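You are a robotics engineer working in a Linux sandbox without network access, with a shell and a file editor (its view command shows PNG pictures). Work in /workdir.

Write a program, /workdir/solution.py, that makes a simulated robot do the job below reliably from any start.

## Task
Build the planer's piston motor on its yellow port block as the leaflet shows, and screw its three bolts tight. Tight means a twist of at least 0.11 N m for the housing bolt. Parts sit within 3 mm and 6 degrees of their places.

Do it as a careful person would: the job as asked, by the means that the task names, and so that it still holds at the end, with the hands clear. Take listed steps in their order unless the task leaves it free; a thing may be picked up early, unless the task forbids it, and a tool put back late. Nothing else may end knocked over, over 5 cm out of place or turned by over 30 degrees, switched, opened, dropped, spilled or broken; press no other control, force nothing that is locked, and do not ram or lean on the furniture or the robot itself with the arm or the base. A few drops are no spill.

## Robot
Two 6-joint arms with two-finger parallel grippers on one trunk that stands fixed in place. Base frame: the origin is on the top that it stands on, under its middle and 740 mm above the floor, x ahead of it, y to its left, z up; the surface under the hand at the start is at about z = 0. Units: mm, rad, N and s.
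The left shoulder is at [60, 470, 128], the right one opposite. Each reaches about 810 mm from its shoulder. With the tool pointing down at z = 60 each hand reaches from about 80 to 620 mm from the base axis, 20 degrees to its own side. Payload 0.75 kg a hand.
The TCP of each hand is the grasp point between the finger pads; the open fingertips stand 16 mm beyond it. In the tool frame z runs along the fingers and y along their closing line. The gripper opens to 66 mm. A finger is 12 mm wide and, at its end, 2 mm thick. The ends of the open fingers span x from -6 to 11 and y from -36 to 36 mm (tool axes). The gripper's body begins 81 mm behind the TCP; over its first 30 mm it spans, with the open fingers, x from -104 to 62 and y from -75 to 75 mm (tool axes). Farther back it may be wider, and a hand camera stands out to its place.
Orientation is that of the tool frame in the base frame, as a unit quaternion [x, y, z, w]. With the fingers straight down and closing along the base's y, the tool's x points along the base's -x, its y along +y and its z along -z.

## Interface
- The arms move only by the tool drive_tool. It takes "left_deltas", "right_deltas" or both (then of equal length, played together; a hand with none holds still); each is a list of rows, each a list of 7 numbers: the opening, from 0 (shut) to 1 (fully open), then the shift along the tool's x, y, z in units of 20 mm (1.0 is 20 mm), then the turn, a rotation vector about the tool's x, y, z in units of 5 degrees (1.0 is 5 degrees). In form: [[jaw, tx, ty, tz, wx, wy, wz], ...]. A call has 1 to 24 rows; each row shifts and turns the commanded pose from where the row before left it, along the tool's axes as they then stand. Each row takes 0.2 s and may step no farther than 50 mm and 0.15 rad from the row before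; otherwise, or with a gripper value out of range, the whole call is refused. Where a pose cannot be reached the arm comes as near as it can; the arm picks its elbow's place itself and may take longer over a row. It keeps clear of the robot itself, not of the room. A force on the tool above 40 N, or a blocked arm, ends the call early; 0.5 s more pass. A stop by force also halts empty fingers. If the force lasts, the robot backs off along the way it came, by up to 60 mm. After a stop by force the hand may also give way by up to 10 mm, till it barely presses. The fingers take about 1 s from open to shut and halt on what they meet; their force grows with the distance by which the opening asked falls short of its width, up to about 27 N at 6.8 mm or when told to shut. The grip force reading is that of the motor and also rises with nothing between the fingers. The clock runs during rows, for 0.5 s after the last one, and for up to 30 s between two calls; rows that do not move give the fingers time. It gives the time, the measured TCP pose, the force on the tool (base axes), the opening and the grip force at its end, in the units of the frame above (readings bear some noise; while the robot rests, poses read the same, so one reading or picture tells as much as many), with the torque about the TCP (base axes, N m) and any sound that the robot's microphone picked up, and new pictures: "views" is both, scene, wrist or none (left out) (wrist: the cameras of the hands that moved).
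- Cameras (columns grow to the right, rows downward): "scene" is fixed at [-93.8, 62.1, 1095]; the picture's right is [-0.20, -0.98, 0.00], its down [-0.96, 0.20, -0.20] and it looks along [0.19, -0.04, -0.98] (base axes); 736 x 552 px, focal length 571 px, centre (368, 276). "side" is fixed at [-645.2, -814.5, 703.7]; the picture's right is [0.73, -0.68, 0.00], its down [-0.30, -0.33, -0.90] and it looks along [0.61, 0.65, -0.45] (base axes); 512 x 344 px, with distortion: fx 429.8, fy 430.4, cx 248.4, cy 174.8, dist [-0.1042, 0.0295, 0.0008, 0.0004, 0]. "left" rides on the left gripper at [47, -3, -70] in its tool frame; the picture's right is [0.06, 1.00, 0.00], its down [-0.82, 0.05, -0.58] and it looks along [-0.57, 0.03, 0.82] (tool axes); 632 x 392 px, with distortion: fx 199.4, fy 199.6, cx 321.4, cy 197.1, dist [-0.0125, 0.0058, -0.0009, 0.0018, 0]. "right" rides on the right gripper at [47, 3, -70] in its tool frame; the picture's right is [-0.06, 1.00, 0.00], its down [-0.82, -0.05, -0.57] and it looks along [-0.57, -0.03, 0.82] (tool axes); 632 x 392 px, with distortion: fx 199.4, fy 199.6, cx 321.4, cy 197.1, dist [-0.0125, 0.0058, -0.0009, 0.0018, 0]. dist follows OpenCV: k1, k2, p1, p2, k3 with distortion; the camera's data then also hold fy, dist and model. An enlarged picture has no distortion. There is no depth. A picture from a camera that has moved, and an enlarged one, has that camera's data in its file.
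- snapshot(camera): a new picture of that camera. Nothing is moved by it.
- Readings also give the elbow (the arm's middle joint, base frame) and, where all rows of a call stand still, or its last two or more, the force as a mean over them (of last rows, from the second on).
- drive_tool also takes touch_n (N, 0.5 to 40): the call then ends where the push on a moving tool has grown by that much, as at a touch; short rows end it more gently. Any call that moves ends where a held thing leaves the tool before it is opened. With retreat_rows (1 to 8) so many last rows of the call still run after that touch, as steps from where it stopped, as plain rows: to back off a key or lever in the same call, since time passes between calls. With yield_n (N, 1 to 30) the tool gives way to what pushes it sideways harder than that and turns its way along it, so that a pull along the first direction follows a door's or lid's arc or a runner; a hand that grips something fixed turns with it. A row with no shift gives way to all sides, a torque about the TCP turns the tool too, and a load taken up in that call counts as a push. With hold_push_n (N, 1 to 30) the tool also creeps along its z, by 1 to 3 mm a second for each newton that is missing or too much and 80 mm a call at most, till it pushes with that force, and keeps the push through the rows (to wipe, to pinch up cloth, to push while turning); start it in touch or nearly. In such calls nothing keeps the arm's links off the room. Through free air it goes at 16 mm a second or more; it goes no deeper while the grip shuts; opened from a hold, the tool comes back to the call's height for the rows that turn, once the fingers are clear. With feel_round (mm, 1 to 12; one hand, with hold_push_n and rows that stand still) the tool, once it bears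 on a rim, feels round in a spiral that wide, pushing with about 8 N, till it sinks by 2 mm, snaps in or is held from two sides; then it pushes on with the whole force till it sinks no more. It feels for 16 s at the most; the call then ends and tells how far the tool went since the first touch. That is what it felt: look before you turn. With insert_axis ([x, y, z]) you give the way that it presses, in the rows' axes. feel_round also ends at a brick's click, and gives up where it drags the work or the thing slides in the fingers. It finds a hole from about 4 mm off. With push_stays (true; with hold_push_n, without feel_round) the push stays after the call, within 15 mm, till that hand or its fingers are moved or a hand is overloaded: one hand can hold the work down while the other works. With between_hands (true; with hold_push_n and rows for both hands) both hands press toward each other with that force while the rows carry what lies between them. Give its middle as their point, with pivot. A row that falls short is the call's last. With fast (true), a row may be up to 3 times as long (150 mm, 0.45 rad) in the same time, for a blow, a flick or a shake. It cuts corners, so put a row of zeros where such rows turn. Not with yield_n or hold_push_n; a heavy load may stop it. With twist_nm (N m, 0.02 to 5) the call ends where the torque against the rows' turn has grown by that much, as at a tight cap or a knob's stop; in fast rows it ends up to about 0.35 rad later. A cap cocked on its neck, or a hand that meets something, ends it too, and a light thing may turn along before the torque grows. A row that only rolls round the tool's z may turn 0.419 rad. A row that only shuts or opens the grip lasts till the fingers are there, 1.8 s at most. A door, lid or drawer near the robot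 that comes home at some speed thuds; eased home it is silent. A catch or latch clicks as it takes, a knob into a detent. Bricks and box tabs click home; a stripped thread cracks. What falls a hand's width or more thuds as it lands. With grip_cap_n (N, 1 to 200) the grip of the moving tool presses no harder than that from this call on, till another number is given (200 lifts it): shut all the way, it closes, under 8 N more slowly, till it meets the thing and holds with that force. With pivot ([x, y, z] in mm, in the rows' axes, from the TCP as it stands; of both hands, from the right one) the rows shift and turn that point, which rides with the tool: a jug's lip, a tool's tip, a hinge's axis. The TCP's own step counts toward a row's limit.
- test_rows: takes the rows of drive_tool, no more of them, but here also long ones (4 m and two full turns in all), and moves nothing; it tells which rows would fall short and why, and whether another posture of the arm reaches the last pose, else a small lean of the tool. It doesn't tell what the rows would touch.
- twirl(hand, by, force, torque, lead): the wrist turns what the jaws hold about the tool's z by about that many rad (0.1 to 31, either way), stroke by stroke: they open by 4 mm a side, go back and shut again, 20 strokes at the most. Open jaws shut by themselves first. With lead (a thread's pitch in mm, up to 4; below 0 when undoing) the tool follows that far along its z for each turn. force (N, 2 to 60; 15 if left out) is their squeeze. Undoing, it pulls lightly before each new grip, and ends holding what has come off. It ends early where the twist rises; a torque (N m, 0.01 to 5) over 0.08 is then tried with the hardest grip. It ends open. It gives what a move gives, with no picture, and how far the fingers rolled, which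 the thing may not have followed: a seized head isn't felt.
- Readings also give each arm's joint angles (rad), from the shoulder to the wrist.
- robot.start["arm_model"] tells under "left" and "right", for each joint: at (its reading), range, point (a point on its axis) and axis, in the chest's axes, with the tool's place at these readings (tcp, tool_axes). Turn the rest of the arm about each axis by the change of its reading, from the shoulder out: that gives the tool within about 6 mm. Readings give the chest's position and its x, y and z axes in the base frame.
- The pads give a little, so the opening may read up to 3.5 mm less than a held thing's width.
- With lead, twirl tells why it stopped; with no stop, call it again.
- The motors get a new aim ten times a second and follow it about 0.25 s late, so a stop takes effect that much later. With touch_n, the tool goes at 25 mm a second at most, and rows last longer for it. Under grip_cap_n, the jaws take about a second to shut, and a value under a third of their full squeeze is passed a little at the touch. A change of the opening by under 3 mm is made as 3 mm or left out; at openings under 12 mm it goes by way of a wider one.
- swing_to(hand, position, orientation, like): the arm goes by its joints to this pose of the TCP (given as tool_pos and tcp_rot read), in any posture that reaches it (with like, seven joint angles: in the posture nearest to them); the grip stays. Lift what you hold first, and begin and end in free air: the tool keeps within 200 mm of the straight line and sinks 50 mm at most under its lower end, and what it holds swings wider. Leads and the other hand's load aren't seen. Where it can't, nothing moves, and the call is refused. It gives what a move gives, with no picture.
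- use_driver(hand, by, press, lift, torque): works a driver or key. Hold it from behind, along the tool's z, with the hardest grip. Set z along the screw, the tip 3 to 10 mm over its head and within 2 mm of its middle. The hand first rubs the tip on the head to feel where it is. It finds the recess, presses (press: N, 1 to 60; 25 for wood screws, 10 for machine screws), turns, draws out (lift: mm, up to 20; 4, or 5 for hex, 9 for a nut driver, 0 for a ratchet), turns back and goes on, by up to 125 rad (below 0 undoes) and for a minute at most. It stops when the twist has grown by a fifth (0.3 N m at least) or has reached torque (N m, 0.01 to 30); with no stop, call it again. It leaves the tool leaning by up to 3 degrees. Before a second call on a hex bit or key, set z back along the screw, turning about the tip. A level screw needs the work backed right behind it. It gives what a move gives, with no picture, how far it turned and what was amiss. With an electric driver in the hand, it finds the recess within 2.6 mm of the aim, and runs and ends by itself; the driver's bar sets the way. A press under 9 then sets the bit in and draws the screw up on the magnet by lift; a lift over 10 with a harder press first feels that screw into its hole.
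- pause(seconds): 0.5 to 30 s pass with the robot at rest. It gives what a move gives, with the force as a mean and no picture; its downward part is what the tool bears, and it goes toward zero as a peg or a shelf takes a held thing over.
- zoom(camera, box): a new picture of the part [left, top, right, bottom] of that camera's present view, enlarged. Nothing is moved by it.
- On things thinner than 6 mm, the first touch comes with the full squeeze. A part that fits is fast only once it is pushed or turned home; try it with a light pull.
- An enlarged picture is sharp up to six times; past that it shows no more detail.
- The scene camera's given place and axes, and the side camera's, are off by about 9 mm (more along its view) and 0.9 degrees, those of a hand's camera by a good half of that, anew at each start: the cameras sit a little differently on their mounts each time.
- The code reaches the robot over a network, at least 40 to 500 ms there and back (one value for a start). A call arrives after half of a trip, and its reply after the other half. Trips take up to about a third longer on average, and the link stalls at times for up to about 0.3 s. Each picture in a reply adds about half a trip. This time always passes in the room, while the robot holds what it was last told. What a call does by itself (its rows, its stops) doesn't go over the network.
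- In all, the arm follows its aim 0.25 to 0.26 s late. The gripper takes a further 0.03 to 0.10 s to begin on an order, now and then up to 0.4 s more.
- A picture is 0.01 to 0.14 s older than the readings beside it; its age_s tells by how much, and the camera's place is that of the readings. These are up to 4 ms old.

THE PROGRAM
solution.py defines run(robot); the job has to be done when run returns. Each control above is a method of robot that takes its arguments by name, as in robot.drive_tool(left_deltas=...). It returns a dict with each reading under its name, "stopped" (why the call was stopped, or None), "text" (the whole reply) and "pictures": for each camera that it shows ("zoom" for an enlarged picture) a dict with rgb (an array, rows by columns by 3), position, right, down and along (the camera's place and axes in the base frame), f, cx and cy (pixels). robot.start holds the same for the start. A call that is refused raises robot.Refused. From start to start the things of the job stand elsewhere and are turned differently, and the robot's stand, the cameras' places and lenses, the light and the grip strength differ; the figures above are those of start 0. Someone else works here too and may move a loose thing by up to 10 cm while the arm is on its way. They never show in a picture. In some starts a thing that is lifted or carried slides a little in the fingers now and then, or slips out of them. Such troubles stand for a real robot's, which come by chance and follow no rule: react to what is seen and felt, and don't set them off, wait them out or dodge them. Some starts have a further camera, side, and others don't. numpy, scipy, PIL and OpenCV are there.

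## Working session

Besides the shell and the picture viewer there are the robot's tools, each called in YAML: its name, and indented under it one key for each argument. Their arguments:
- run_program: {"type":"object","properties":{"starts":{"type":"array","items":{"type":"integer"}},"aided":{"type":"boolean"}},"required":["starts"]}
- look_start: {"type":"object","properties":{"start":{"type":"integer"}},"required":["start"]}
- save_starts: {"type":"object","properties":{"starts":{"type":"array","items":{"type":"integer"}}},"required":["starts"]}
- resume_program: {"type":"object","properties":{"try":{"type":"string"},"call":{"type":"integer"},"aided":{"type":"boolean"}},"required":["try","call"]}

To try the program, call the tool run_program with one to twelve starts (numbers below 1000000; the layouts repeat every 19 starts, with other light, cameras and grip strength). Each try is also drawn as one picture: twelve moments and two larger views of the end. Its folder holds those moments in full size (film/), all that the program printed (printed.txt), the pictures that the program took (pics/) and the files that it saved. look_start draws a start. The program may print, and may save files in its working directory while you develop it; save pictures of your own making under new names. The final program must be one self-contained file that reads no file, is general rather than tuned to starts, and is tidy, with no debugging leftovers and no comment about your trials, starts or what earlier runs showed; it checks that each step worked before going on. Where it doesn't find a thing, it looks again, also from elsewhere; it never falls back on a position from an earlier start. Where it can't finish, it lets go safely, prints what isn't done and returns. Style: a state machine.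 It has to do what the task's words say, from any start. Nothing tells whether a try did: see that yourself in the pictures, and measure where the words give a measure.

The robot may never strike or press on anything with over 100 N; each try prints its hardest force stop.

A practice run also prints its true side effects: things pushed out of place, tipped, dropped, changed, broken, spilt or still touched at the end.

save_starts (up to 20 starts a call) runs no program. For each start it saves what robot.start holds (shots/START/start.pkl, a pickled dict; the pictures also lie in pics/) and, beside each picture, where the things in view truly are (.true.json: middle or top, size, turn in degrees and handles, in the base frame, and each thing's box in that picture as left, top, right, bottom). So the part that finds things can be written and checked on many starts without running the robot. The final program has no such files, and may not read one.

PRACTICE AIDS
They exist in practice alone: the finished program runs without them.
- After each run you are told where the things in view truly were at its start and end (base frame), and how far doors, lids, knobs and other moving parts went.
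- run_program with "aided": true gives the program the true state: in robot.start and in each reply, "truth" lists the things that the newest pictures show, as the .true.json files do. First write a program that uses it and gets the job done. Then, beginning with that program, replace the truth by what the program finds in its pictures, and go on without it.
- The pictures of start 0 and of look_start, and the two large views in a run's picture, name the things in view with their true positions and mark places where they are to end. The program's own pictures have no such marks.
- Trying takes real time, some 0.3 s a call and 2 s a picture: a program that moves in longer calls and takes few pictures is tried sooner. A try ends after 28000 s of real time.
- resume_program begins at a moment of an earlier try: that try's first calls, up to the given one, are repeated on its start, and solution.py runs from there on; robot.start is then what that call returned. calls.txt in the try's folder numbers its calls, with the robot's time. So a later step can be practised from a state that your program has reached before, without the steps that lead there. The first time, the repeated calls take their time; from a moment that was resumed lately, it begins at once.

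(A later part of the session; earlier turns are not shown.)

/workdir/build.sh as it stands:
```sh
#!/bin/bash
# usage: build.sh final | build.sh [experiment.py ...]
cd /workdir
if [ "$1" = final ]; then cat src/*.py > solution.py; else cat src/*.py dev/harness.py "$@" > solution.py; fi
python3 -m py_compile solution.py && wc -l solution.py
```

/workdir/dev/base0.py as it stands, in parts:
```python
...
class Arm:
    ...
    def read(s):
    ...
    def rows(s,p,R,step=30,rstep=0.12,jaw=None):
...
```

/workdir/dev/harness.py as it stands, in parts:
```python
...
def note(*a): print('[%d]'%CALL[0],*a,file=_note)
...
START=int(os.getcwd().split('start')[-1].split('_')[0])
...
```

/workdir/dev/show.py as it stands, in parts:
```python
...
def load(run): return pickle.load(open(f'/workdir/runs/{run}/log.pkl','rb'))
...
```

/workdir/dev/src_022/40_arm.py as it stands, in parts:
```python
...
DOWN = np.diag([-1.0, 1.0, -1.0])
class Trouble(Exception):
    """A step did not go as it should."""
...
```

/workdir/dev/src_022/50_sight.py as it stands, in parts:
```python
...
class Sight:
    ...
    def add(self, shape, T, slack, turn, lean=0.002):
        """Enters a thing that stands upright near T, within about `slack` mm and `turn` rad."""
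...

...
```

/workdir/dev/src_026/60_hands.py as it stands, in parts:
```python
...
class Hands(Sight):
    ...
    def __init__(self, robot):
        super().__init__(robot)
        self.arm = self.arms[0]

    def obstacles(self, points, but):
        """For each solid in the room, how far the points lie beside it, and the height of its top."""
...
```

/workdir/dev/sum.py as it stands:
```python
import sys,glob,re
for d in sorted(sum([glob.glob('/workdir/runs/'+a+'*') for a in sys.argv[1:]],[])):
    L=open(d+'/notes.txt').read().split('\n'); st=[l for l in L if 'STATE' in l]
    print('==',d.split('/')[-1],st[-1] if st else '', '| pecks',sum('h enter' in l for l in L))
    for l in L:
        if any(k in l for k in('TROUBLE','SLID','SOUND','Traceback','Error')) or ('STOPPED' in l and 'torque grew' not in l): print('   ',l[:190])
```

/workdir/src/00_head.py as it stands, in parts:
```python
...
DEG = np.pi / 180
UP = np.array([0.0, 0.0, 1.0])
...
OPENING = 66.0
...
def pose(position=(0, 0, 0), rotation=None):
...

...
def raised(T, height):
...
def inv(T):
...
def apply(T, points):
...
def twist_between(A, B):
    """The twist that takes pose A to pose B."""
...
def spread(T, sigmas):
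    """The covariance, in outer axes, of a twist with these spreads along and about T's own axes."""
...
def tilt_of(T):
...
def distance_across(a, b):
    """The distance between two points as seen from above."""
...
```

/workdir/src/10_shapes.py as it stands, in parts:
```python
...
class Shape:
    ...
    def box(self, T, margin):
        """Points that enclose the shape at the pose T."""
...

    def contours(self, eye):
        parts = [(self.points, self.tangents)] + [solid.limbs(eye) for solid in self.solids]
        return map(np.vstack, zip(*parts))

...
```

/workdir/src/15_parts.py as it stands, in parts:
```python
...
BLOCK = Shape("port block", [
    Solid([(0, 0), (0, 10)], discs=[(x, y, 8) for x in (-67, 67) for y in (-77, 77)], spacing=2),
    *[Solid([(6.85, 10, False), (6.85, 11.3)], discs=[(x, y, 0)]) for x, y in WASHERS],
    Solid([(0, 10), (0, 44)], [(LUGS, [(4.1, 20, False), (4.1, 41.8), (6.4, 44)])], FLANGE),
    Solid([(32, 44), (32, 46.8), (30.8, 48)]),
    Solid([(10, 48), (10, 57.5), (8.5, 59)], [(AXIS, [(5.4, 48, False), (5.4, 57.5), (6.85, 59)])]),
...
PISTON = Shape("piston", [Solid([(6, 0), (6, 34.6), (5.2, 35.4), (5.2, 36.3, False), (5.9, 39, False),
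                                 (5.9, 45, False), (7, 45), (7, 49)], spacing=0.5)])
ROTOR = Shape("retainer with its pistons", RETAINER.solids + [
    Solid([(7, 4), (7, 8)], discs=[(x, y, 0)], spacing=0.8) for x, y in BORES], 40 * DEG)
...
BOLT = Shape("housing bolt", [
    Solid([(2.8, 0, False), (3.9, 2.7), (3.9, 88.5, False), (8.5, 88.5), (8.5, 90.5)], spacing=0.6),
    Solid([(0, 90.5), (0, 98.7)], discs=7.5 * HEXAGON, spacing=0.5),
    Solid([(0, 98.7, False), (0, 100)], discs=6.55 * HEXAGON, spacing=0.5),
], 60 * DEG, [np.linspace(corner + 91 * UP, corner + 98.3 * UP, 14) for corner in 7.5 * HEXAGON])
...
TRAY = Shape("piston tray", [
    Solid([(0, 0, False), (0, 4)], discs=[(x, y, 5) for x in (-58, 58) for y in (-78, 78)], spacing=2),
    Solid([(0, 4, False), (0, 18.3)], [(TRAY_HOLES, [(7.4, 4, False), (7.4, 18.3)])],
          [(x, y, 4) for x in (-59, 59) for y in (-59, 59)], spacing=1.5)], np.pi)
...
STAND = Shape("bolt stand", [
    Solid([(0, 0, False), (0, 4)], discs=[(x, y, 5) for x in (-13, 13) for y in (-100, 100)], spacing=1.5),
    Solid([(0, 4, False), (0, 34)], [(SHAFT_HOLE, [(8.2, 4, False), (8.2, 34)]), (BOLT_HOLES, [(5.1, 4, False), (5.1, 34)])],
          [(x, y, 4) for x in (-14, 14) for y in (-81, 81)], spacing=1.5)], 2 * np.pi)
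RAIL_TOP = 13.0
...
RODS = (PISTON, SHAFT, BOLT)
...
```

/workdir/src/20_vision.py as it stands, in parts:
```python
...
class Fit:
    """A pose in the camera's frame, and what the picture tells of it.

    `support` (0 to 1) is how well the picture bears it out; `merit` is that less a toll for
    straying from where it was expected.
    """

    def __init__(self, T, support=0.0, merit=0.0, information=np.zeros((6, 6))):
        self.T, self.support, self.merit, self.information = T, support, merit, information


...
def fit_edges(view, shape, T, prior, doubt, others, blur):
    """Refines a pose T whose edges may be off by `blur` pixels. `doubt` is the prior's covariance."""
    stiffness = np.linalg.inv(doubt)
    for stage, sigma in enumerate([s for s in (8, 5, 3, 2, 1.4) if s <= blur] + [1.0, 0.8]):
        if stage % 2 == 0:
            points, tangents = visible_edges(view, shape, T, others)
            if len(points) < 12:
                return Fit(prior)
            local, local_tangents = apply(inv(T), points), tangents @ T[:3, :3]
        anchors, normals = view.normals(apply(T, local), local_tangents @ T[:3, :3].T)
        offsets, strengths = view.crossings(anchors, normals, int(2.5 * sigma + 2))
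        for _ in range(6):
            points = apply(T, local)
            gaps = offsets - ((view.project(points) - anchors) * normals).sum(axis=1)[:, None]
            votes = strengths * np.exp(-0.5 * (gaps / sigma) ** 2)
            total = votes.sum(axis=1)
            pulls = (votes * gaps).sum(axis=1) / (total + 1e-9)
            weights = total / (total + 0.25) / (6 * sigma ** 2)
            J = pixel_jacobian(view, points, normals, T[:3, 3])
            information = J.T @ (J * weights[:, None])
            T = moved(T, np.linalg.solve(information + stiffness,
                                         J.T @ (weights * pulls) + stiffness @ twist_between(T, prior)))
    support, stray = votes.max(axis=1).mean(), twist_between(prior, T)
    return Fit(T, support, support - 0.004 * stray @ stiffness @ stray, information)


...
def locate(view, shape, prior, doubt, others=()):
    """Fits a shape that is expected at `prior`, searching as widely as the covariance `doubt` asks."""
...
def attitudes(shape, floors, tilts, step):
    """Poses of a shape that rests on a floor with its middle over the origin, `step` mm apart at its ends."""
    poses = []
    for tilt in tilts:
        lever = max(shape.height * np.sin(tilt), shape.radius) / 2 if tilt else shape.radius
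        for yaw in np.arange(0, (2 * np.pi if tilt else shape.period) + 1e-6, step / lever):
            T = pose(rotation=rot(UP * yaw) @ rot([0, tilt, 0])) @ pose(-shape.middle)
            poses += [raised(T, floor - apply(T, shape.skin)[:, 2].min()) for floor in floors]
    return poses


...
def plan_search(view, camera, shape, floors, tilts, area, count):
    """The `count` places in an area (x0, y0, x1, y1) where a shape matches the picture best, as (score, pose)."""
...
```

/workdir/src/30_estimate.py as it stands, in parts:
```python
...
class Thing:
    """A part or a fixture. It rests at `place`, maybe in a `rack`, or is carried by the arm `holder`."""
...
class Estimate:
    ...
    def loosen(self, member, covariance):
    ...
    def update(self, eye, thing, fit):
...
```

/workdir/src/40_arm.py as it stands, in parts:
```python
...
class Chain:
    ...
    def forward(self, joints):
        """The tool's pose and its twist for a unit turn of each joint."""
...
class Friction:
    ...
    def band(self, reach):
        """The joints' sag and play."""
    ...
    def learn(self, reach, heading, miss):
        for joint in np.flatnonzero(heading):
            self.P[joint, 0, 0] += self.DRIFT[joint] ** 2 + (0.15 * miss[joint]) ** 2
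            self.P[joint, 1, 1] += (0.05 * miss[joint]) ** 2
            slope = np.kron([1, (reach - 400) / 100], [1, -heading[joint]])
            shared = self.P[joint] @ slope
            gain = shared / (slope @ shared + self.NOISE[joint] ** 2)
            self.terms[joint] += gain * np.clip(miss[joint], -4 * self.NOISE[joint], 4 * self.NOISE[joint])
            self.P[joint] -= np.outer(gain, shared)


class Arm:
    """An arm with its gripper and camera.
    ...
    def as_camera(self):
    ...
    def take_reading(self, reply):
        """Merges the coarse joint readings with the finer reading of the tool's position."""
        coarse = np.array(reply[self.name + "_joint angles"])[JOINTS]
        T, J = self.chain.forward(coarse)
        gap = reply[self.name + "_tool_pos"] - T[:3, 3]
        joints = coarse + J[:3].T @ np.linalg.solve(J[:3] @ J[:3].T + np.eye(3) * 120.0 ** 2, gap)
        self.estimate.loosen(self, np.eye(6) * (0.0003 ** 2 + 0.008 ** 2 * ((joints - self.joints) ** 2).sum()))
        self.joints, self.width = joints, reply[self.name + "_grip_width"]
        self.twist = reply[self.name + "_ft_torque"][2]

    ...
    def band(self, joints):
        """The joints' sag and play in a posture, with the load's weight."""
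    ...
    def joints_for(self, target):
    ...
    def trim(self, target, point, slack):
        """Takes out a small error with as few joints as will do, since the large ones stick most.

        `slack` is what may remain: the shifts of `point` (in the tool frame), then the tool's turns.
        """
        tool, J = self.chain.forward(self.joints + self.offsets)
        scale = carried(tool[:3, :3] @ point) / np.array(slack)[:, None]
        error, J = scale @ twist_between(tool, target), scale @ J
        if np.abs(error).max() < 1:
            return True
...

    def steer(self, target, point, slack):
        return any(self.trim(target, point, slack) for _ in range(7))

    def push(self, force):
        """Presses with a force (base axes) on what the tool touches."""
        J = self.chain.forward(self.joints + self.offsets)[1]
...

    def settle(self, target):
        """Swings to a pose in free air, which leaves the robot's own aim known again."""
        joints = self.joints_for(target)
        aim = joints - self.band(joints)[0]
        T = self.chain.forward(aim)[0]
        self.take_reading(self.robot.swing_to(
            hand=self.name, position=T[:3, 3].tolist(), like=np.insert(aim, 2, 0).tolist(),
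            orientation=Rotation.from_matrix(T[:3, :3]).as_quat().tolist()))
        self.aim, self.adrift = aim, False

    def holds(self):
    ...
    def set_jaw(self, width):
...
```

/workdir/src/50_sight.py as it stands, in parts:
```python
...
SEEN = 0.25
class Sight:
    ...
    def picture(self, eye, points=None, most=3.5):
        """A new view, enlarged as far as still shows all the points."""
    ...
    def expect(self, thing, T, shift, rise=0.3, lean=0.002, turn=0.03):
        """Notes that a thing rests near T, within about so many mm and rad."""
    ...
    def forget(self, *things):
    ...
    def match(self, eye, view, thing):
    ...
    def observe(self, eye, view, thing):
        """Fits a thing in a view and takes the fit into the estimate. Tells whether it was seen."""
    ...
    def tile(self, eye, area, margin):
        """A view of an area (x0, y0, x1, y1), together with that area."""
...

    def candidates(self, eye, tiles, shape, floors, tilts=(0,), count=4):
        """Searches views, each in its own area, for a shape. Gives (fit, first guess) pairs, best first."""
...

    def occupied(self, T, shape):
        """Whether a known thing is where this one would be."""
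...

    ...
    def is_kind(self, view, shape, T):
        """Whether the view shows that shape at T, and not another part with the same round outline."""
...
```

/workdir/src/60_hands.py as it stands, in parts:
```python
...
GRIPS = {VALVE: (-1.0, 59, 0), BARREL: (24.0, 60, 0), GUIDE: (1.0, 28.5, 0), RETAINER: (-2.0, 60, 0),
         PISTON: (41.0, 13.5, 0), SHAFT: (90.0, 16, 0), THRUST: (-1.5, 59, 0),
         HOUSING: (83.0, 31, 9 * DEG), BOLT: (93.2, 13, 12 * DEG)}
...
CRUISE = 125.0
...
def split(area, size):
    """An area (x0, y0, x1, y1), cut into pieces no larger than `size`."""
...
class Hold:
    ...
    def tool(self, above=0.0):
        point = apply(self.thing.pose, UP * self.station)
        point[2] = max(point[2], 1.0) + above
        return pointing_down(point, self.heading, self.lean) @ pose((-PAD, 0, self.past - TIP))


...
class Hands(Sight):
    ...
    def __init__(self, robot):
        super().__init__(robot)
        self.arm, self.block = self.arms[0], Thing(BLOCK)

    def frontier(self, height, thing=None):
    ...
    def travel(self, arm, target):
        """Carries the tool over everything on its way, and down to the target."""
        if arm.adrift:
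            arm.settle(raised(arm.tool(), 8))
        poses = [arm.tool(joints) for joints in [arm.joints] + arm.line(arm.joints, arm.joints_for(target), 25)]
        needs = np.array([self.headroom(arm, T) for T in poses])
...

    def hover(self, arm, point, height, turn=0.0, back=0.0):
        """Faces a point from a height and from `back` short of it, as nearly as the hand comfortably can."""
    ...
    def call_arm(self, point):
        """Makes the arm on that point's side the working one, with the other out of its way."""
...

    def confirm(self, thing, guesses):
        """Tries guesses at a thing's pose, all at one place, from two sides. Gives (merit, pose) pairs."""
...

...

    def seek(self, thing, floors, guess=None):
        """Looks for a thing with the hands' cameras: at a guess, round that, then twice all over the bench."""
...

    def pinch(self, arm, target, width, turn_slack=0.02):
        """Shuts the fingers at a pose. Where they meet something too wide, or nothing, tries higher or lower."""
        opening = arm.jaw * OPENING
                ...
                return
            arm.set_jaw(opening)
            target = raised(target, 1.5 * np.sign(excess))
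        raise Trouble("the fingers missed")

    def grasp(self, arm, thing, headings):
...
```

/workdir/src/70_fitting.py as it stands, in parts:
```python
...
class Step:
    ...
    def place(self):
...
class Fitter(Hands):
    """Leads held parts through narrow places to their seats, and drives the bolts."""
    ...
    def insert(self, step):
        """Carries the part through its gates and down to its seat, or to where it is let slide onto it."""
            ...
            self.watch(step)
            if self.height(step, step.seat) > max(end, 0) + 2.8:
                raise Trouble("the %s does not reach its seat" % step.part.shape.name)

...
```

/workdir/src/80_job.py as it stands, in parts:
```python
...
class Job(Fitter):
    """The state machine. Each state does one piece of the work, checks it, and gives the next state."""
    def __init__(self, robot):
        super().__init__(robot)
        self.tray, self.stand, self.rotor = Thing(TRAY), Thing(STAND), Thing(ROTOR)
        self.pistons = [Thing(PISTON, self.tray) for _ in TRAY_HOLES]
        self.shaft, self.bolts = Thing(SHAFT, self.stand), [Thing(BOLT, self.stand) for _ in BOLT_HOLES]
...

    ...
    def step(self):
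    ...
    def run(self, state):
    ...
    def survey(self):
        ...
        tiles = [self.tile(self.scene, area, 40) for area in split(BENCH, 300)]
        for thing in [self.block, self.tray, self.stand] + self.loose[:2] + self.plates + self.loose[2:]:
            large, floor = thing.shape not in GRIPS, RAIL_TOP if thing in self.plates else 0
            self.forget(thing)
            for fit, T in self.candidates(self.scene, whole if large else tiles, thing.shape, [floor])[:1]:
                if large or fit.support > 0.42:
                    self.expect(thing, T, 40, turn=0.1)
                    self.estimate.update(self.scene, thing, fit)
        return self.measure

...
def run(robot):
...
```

View /workdir/pics/c1.png

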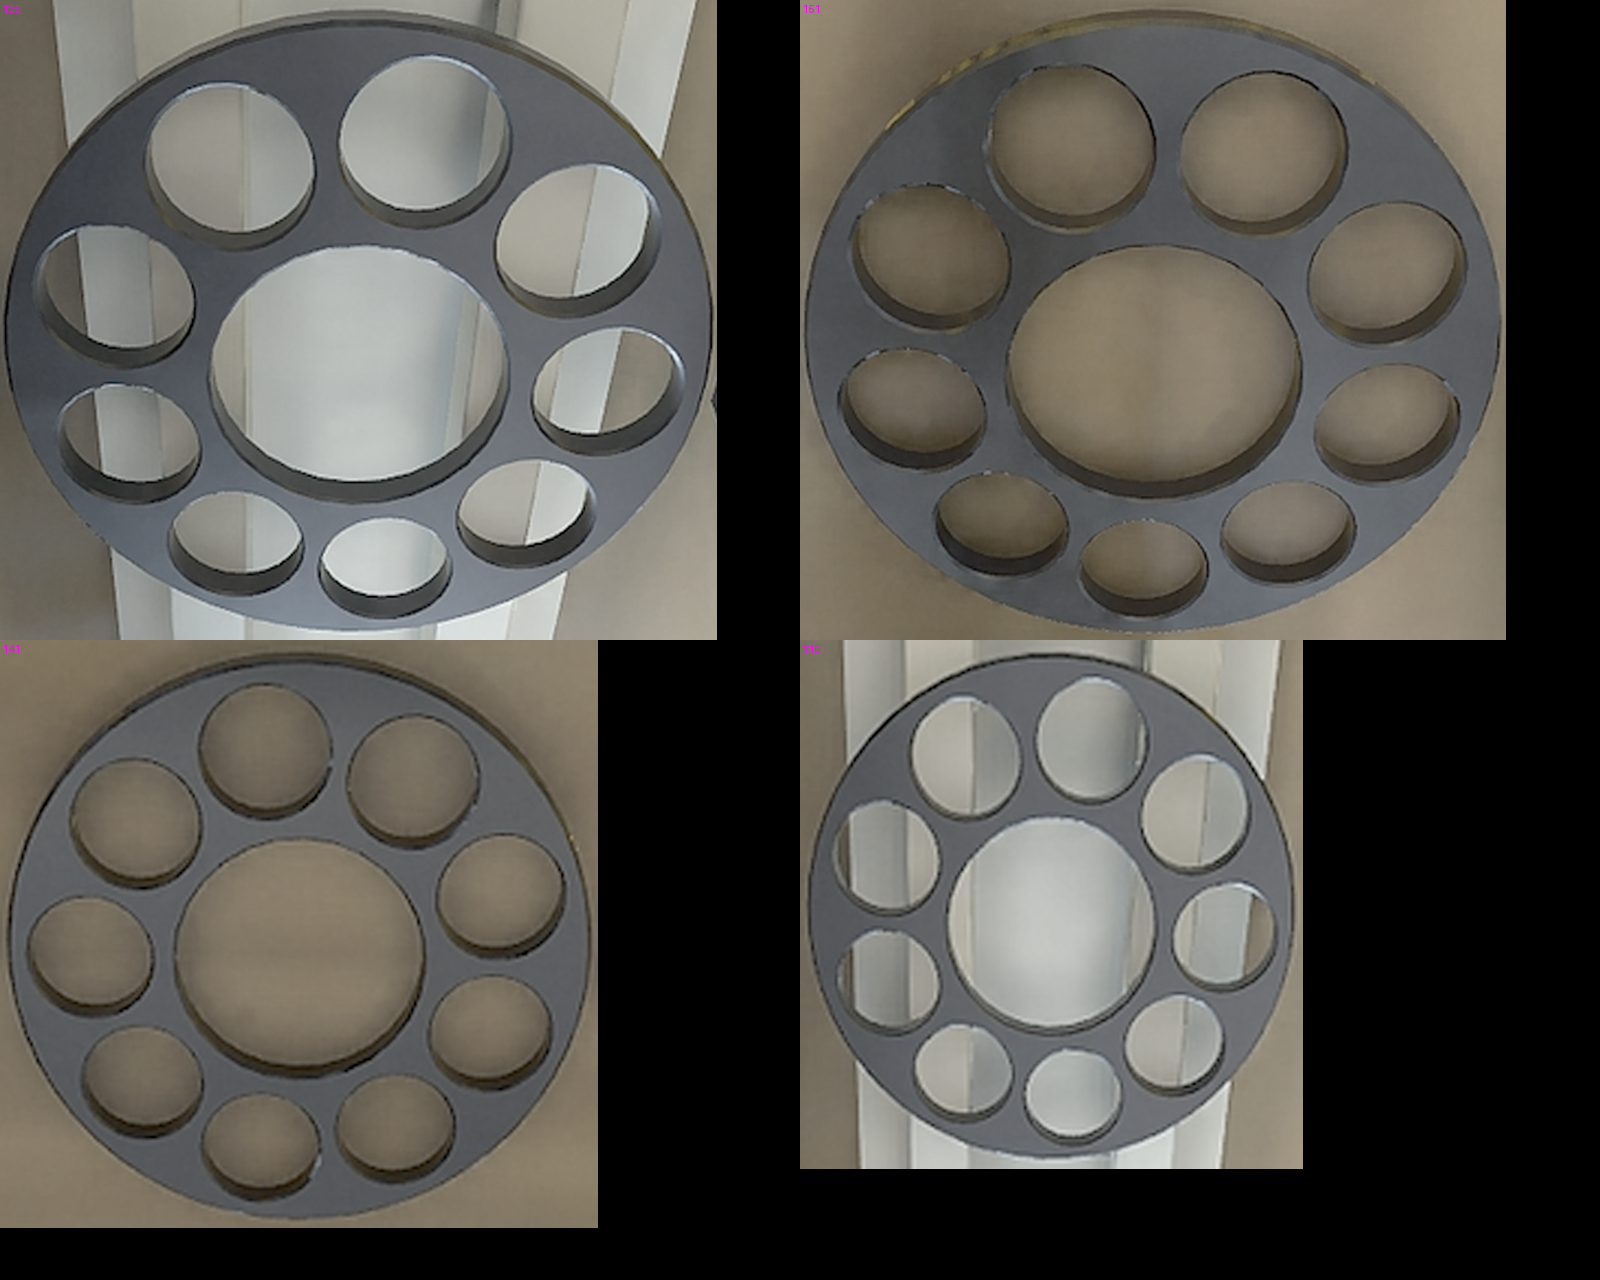

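```bash
cd /workdir; cp -r src dev/src_027; python3 - <<'E'
import re
def sub(path,a,b,count=1):
    s=open(path).read(); assert a in s,(path,a); open(path,'w').write(s.replace(a,b,count))
A='src/40_arm.py'
sub(A,'''        self.estimate.loosen(self, np.eye(6) * (0.0003 ** 2 + 0.008 ** 2 * ((joints - self.joints) ** 2).sum()))
''','''        change = (np.square(joints - self.joints) * [1, 1, 1, 1, 1, 0.1]).sum()
        self.estimate.loosen(self, np.eye(6) * (0.0003 ** 2 + 0.008 ** 2 * change / (1 + 1.5 * change)))
''')
sub(A,'''            self.P[joint] -= np.outer(gain, shared)
''','''            self.P[joint] -= np.outer(gain, shared)
        self.terms = np.clip(self.terms, self.TERMS - 5 * self.SPREADS, self.TERMS + 5 * self.SPREADS)
''')
sub(A,'''    def steer(self, target, point, slack):
        return any(self.trim(target, point, slack) for _ in range(7))
''','''    def steer(self, target, point, slack):
        if not any(self.trim(target, point, slack) for _ in range(7)):
            if np.linalg.norm(apply(target, point) - apply(self.tool(), point)) > 6:
                raise Trouble("the hand does not get there")
''')
sub(A,'''        error, J = scale @ twist_between(tool, target), scale @ J
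''','''        error, J = scale @ twist_between(tool, target), scale @ J
''')
sub(A,'''    def settle(self, target):
        """Swings to a pose in free air, which leaves the robot's own aim known again."""
        joints = self.joints_for(target)
        aim = joints - self.band(joints)[0]
        T = self.chain.forward(aim)[0]
        self.take_reading(self.robot.swing_to(
            hand=self.name, position=T[:3, 3].tolist(), like=np.insert(aim, 2, 0).tolist(),
            orientation=Rotation.from_matrix(T[:3, :3]).as_quat().tolist()))
        self.aim, self.adrift = aim, False
''','''    def settle(self):
        """Swings a little way up. Steps add up their errors; a swing leaves the robot's own aim known again."""
        joints = self.joints_for(raised(self.tool(), 8))
        aim = joints - self.band(joints)[0]
        T = self.chain.forward(aim)[0]
        try:
            reply = self.robot.swing_to(
                hand=self.name, position=T[:3, 3].tolist(), like=np.insert(aim, 2, 0).tolist(),
                orientation=Rotation.from_matrix(T[:3, :3]).as_quat().tolist())
        except self.robot.Refused:
            return
        self.take_reading(reply)
        self.aim, self.adrift = (self.joints, True) if reply["stopped"] else (aim, False)
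''')
S='src/50_sight.py'
s=open(S).read()
i=s.index('    def candidates('); j=s.index('    def occupied(')
s=s[:i]+'''    def find_in_scene(self, tiles, shape, floor):
        """Searches the scene camera's views, each in its own area, for an upright shape. Gives (fit, first guess)."""
        camera, found = self.scene.pose, [(Fit(None), None)]
        places = [(score, T, view) for view, area in tiles
                  for score, T in plan_search(view, camera, shape, [floor], [0], area, 8)
                  if not self.occupied(T, shape)]
        for _, T, view in sorted(places, key=lambda place: -place[0])[:4]:
            seen = inv(camera) @ T
            ray, doubt = seen[:3, 3] / np.linalg.norm(seen[:3, 3]), spread(seen, [2, 2, 2, 0.015, 0.015, 0.03])
            doubt[:3, :3] += 10 ** 2 * np.outer(ray, ray)
            fit = locate(view, shape, seen, doubt)
            if fit.support > 0.3 and self.is_kind(view, shape, fit.T):
                found.append((fit, T))
        return max(found, key=lambda entry: entry[0].support)

    def trial(self, arm, view, thing, guess):
        """Fits a thing near a guess. Gives (merit, pose), with no merit where the thing cannot be."""
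        self.expect(thing, guess, 3, 4, 0.1, 0.5)
        fit = self.match(arm, view, thing)
        self.forget(thing)
        T = arm.as_camera()[0] @ fit.T
        possible = fit.merit > SEEN and thing.shape.bottom(T) > -6 and self.is_kind(view, thing.shape, fit.T)
        return (fit.merit * min(1, fit.count / 120), T) if possible else (0.0, guess)

'''+s[j:]
open(S,'w').write(s)
sub('src/10_shapes.py','''    def contours(self, eye):
        parts''','''    def bottom(self, T):
        """The height of the shape's lowest point at the pose T."""
        return apply(T, self.skin)[:, 2].min()

    def contours(self, eye):
        parts''')
V='src/20_vision.py'
sub(V,'floor - apply(T, shape.skin)[:, 2].min())','floor - shape.bottom(T))')
sub(V,'''    `support` (0 to 1) is how well the picture bears it out; `merit` is that less a toll for
    straying from where it was expected.
    """

    def __init__(self, T, support=0.0, merit=0.0, information=np.zeros((6, 6))):
        self.T, self.support, self.merit, self.information = T, support, merit, information
''','''    `support` (0 to 1) is how well the picture bears it out at `count` edge points; `merit` is that
    less a toll for straying from where it was expected.
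    """

    def __init__(self, T, count=0, support=0.0, merit=0.0, information=np.zeros((6, 6))):
        self.T, self.count, self.support, self.merit, self.information = T, count, support, merit, information
''')
sub(V,'return Fit(T, support, support','return Fit(T, len(points), support, support')
H='src/60_hands.py'
sub(H,'''        point = apply(self.thing.pose, UP * self.station)
        point[2] = max(point[2], 1.0) + above
''','''        point, bottom = apply(self.thing.pose, UP * self.station), self.thing.shape.bottom(self.thing.pose)
        point[2] = above + (max(point[2], bottom + 0.3) if bottom < RAIL_TOP / 2 else point[2])
''')
sub(H,'''        self.arm, self.block = self.arms[0], Thing(BLOCK)
''','''        self.arm = self.arms[0]
        self.block, self.tray, self.stand = self.fixtures = [Thing(shape) for shape in (BLOCK, TRAY, STAND)]
''')
sub(H,'''        if arm.adrift:
            arm.settle(raised(arm.tool(), 8))
        poses''','''        if arm.adrift or not arm.load:
            arm.settle()
        poses''')
s=open(H).read()
i=s.index('    def confirm('); j=s.index('    def seek(')
s=s[:i]+'''    def overlook(self, point, height, turn, back):
        """Brings an open hand over a point, and corrects its arm's offsets on the fixtures in view."""
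        arm = self.call_arm(point)
        arm.jaw = 1.0
        self.hover(arm, point, height, turn, back)
        view = self.picture(arm)
        for fixture in self.fixtures:
            if fixture in self.things and distance_across(fixture.middle, arm.tool()[:3, 3]) < 330:
                self.observe(arm, view, fixture)
        return arm

    def confirm(self, thing, guesses):
        """Tries guesses at a thing's pose, all at one place, from two sides. Gives (merit, pose) pairs."""
        shape, trials = thing.shape, [(0.0, T) for T in guesses]
        middle = apply(guesses[0], shape.middle)
        for turn in (1.1, -1.1):
            arm = self.overlook(middle, max(middle[2] + 90 + shape.radius, CRUISE + 20), turn, 30)
            view = self.picture(arm, np.vstack([shape.box(T, 25) for T in guesses]))
            for index, (total, T) in enumerate(trials):
                merit, T = self.trial(arm, view, thing, T)
                trials[index] = total + merit / 2, T
        return trials

    def comb(self, thing, area, floors, turn):
        """Searches an area for a thing, standing or fallen, and tries the likeliest places from close by."""
        shape, trials = thing.shape, []
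        tilts = DEG * np.array([0, 25, 50, 72, 90, 108] if shape in RODS else [0, 20] if shape in GRIPS else [0])
        arm = self.overlook(np.reshape(area, (2, 2)).mean(axis=0), 235, turn, 35)
        view = self.tile(arm, area, shape.radius)[0]
        places = [T for _, T in plan_search(view, arm.as_camera()[0], shape, floors, tilts, area, 24)]
        places = [T for T in places if not self.occupied(T, shape)][:10]
        places += [T @ pose(2 * shape.middle, DOWN) for T in places if tilt_of(T) > 55 * DEG]
        guesses = sorted((self.trial(arm, view, thing, T) for T in places), key=lambda trial: -trial[0])
        guesses = [T for merit, T in guesses if merit > 0.3 and not self.occupied(T, shape)]
        for _ in range(3):
            gaps = [distance_across(apply(T, shape.middle), apply(guesses[0], shape.middle)) for T in guesses]
            if guesses and max((merit for merit, _ in trials), default=0) < 0.5:
                trials += self.confirm(thing, [T for T, gap in zip(guesses, gaps) if gap < 30])
                trials = [trial for trial in trials if not self.occupied(trial[1], shape)]
                guesses = [T for T, gap in zip(guesses, gaps) if gap >= 30]
        return trials

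'''+s[j:]
open(H,'w').write(s)
sub(H,'''Where they meet something too wide, or nothing, tries higher or lower."""''','''Where they meet the thing too low or too high, tries again."""''')
sub(H,'''            arm.set_jaw(opening)
            target =''','''            arm.set_jaw(opening)
            if excess < -6:
                break
            target =''')
F='src/70_fitting.py'
sub(F,'''        if arm.adrift:
            arm.settle(raised(arm.tool(), 10))
''','''        arm.settle()
''')
sub(F,'''max(end, 0) + 2.8:''','''max(end, 0) + 2.8 or tilt_of(step.part.pose) > 6 * DEG:''')
J='src/80_job.py'
sub(J,'''        self.tray, self.stand, self.rotor = Thing(TRAY), Thing(STAND), Thing(ROTOR)
''','''        self.rotor = Thing(ROTOR)
''')
sub(J,'''for thing in [self.block, self.tray, self.stand] + self.loose''','''for thing in self.fixtures + self.loose''')
sub(J,'''            for fit, T in self.candidates(self.scene, whole if large else tiles, thing.shape, [floor])[:1]:
                if large or fit.support > 0.42:
                    self.expect(thing, T, 40, turn=0.1)
                    self.estimate.update(self.scene, thing, fit)
''','''            fit, T = self.find_in_scene(whole if large else tiles, thing.shape, floor)
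            if fit.support > (0.3 if large else 0.42):
                self.expect(thing, T, 40, turn=0.1)
                self.estimate.update(self.scene, thing, fit)
''')
E
./build.sh; cat dev/t_survey.py | head -30
```

```text
1833 solution.py
from lib import *
cv2.setNumThreads(1)
class R:
    start=pickle.load(open('/workdir/shots/0/start.pkl','rb')); Refused=Exception
for name in sys.argv[1:]:
    r=Run(name); zs=[z for z in r.zooms() if r.by[z][3]['camera']=='scene']
    vs=[r.view(z) for z in zs]; job=Job(R); job.scene.pose=vs[0].given
    B=(0,-400,450,400) if name.startswith('026') else BENCH
    tl=iter(list(zip(vs,[B]+split(B,300)))); job.tile=lambda *a: next(tl); job.park=lambda a:0
    BENCH0=BENCH; out=[]
    c0=job.candidates
    def c(eye,tiles,shape,*a):
        f=c0(eye,tiles,shape,*a); out.append('%s %s'%(shape.name.split()[-1][:4],'/'.join('%.2f'%x.support for x,_ in f[:2]))); return f
    job.candidates=c
    t=time.time(); job.survey(); print(name,'%.0fs'%(time.time()-t),' | '.join(out))
    print('   ',' '.join('%s(%.0f,%.0f,%.0f)'%(t.shape.name.split()[0][:4],*t.pose[:2,3],yaw_of(t.pose)/DEG) for t in job.things))
```

```bash
cd /workdir; cat > dev/drop.py <<'E'
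# ---- rehearsal: open the fingers in the carry, to practise the recovery
RNG=np.random.default_rng(START*7+SALT); DONE=set(); ARMED=[None]
def wants(job,part):
    kind=PLAN[START%len(PLAN)]; n=part.shape.name.split()[-1]
    return id(part) not in DONE and RNG.random()<kind.get(n,0)
_insert=Fitter.insert
def insert(self,step):
    if wants(self,step.part): ARMED[0]=step.part
    DONE.add(id(step.part)); _insert(self,step)
Fitter.insert=insert
_play=Arm.play
def play(self,rows,aim,**o):
    if ARMED[0] is not None and self.load is ARMED[0] and len(rows)>6:
        ARMED[0]=None; k=int(RNG.integers(1,max(2,int(0.7*(len(rows)-4)))))
        w=min(1.0,(self.held_width+8)/OPENING)
        _play(self,rows[:k]+[[w,*r[1:]] for r in rows[k:k+2]],aim); self.jaw=0.0
        _play(self,[[0.0,0,0,0,0,0,0]],aim); self.aim=self.joints; self.settle()
        note('DROPPED',self.load.shape.name,'row',k,'of',len(rows),self.tool()[:3,3]); return 'rehearsed drop'
    return _play(self,rows,aim,**o)
Arm.play=play
_give_up=Job.give_up
def give_up(self):
    note('FAILED',self.step.part.shape.name,len(self.steps))
    _give_up(self)
    if self.steps and self.step.part.shape in(PISTON,BOLT):
        st=self.steps.pop(0); self.forget(st.part); self.arm.load=None
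        if st in self.untightened: self.untightened.remove(st)
        if st.part is self.pistons[-1]: self.forget(self.plates[1],*self.pistons); self.expect(self.rotor,self.plates[1].pose,0.5,0.5)
        if self.steps: return self.fetch
    return self.finish
give_up.__name__='give_up'; Job.give_up=give_up
def dev_main(rob):
    job=Job(rob)
    if NOTIGHT: job.tighten=job.finish
    job.run(job.survey)
E
cat > dev/p1.py <<'E'
SALT=1; NOTIGHT=True
PLAN=[dict(piston=0.7),dict(plate=1,retainer=1,guide=1,barrel=1,piston=0.3),dict(shaft=1,plate=0.5,bolt=1),dict(piston=0.3,bolt=1,shaft=1,housing=1)]
E
./build.sh dev/p1.py dev/drop.py; nproc; sed -i "s/('TROUBLE','SLID','SOUND','Traceback','Error')/('TROUBLE','DROPPED','FAILED','Traceback','Error')/" dev/sum.py
```

```text
1870 solution.py
2
```

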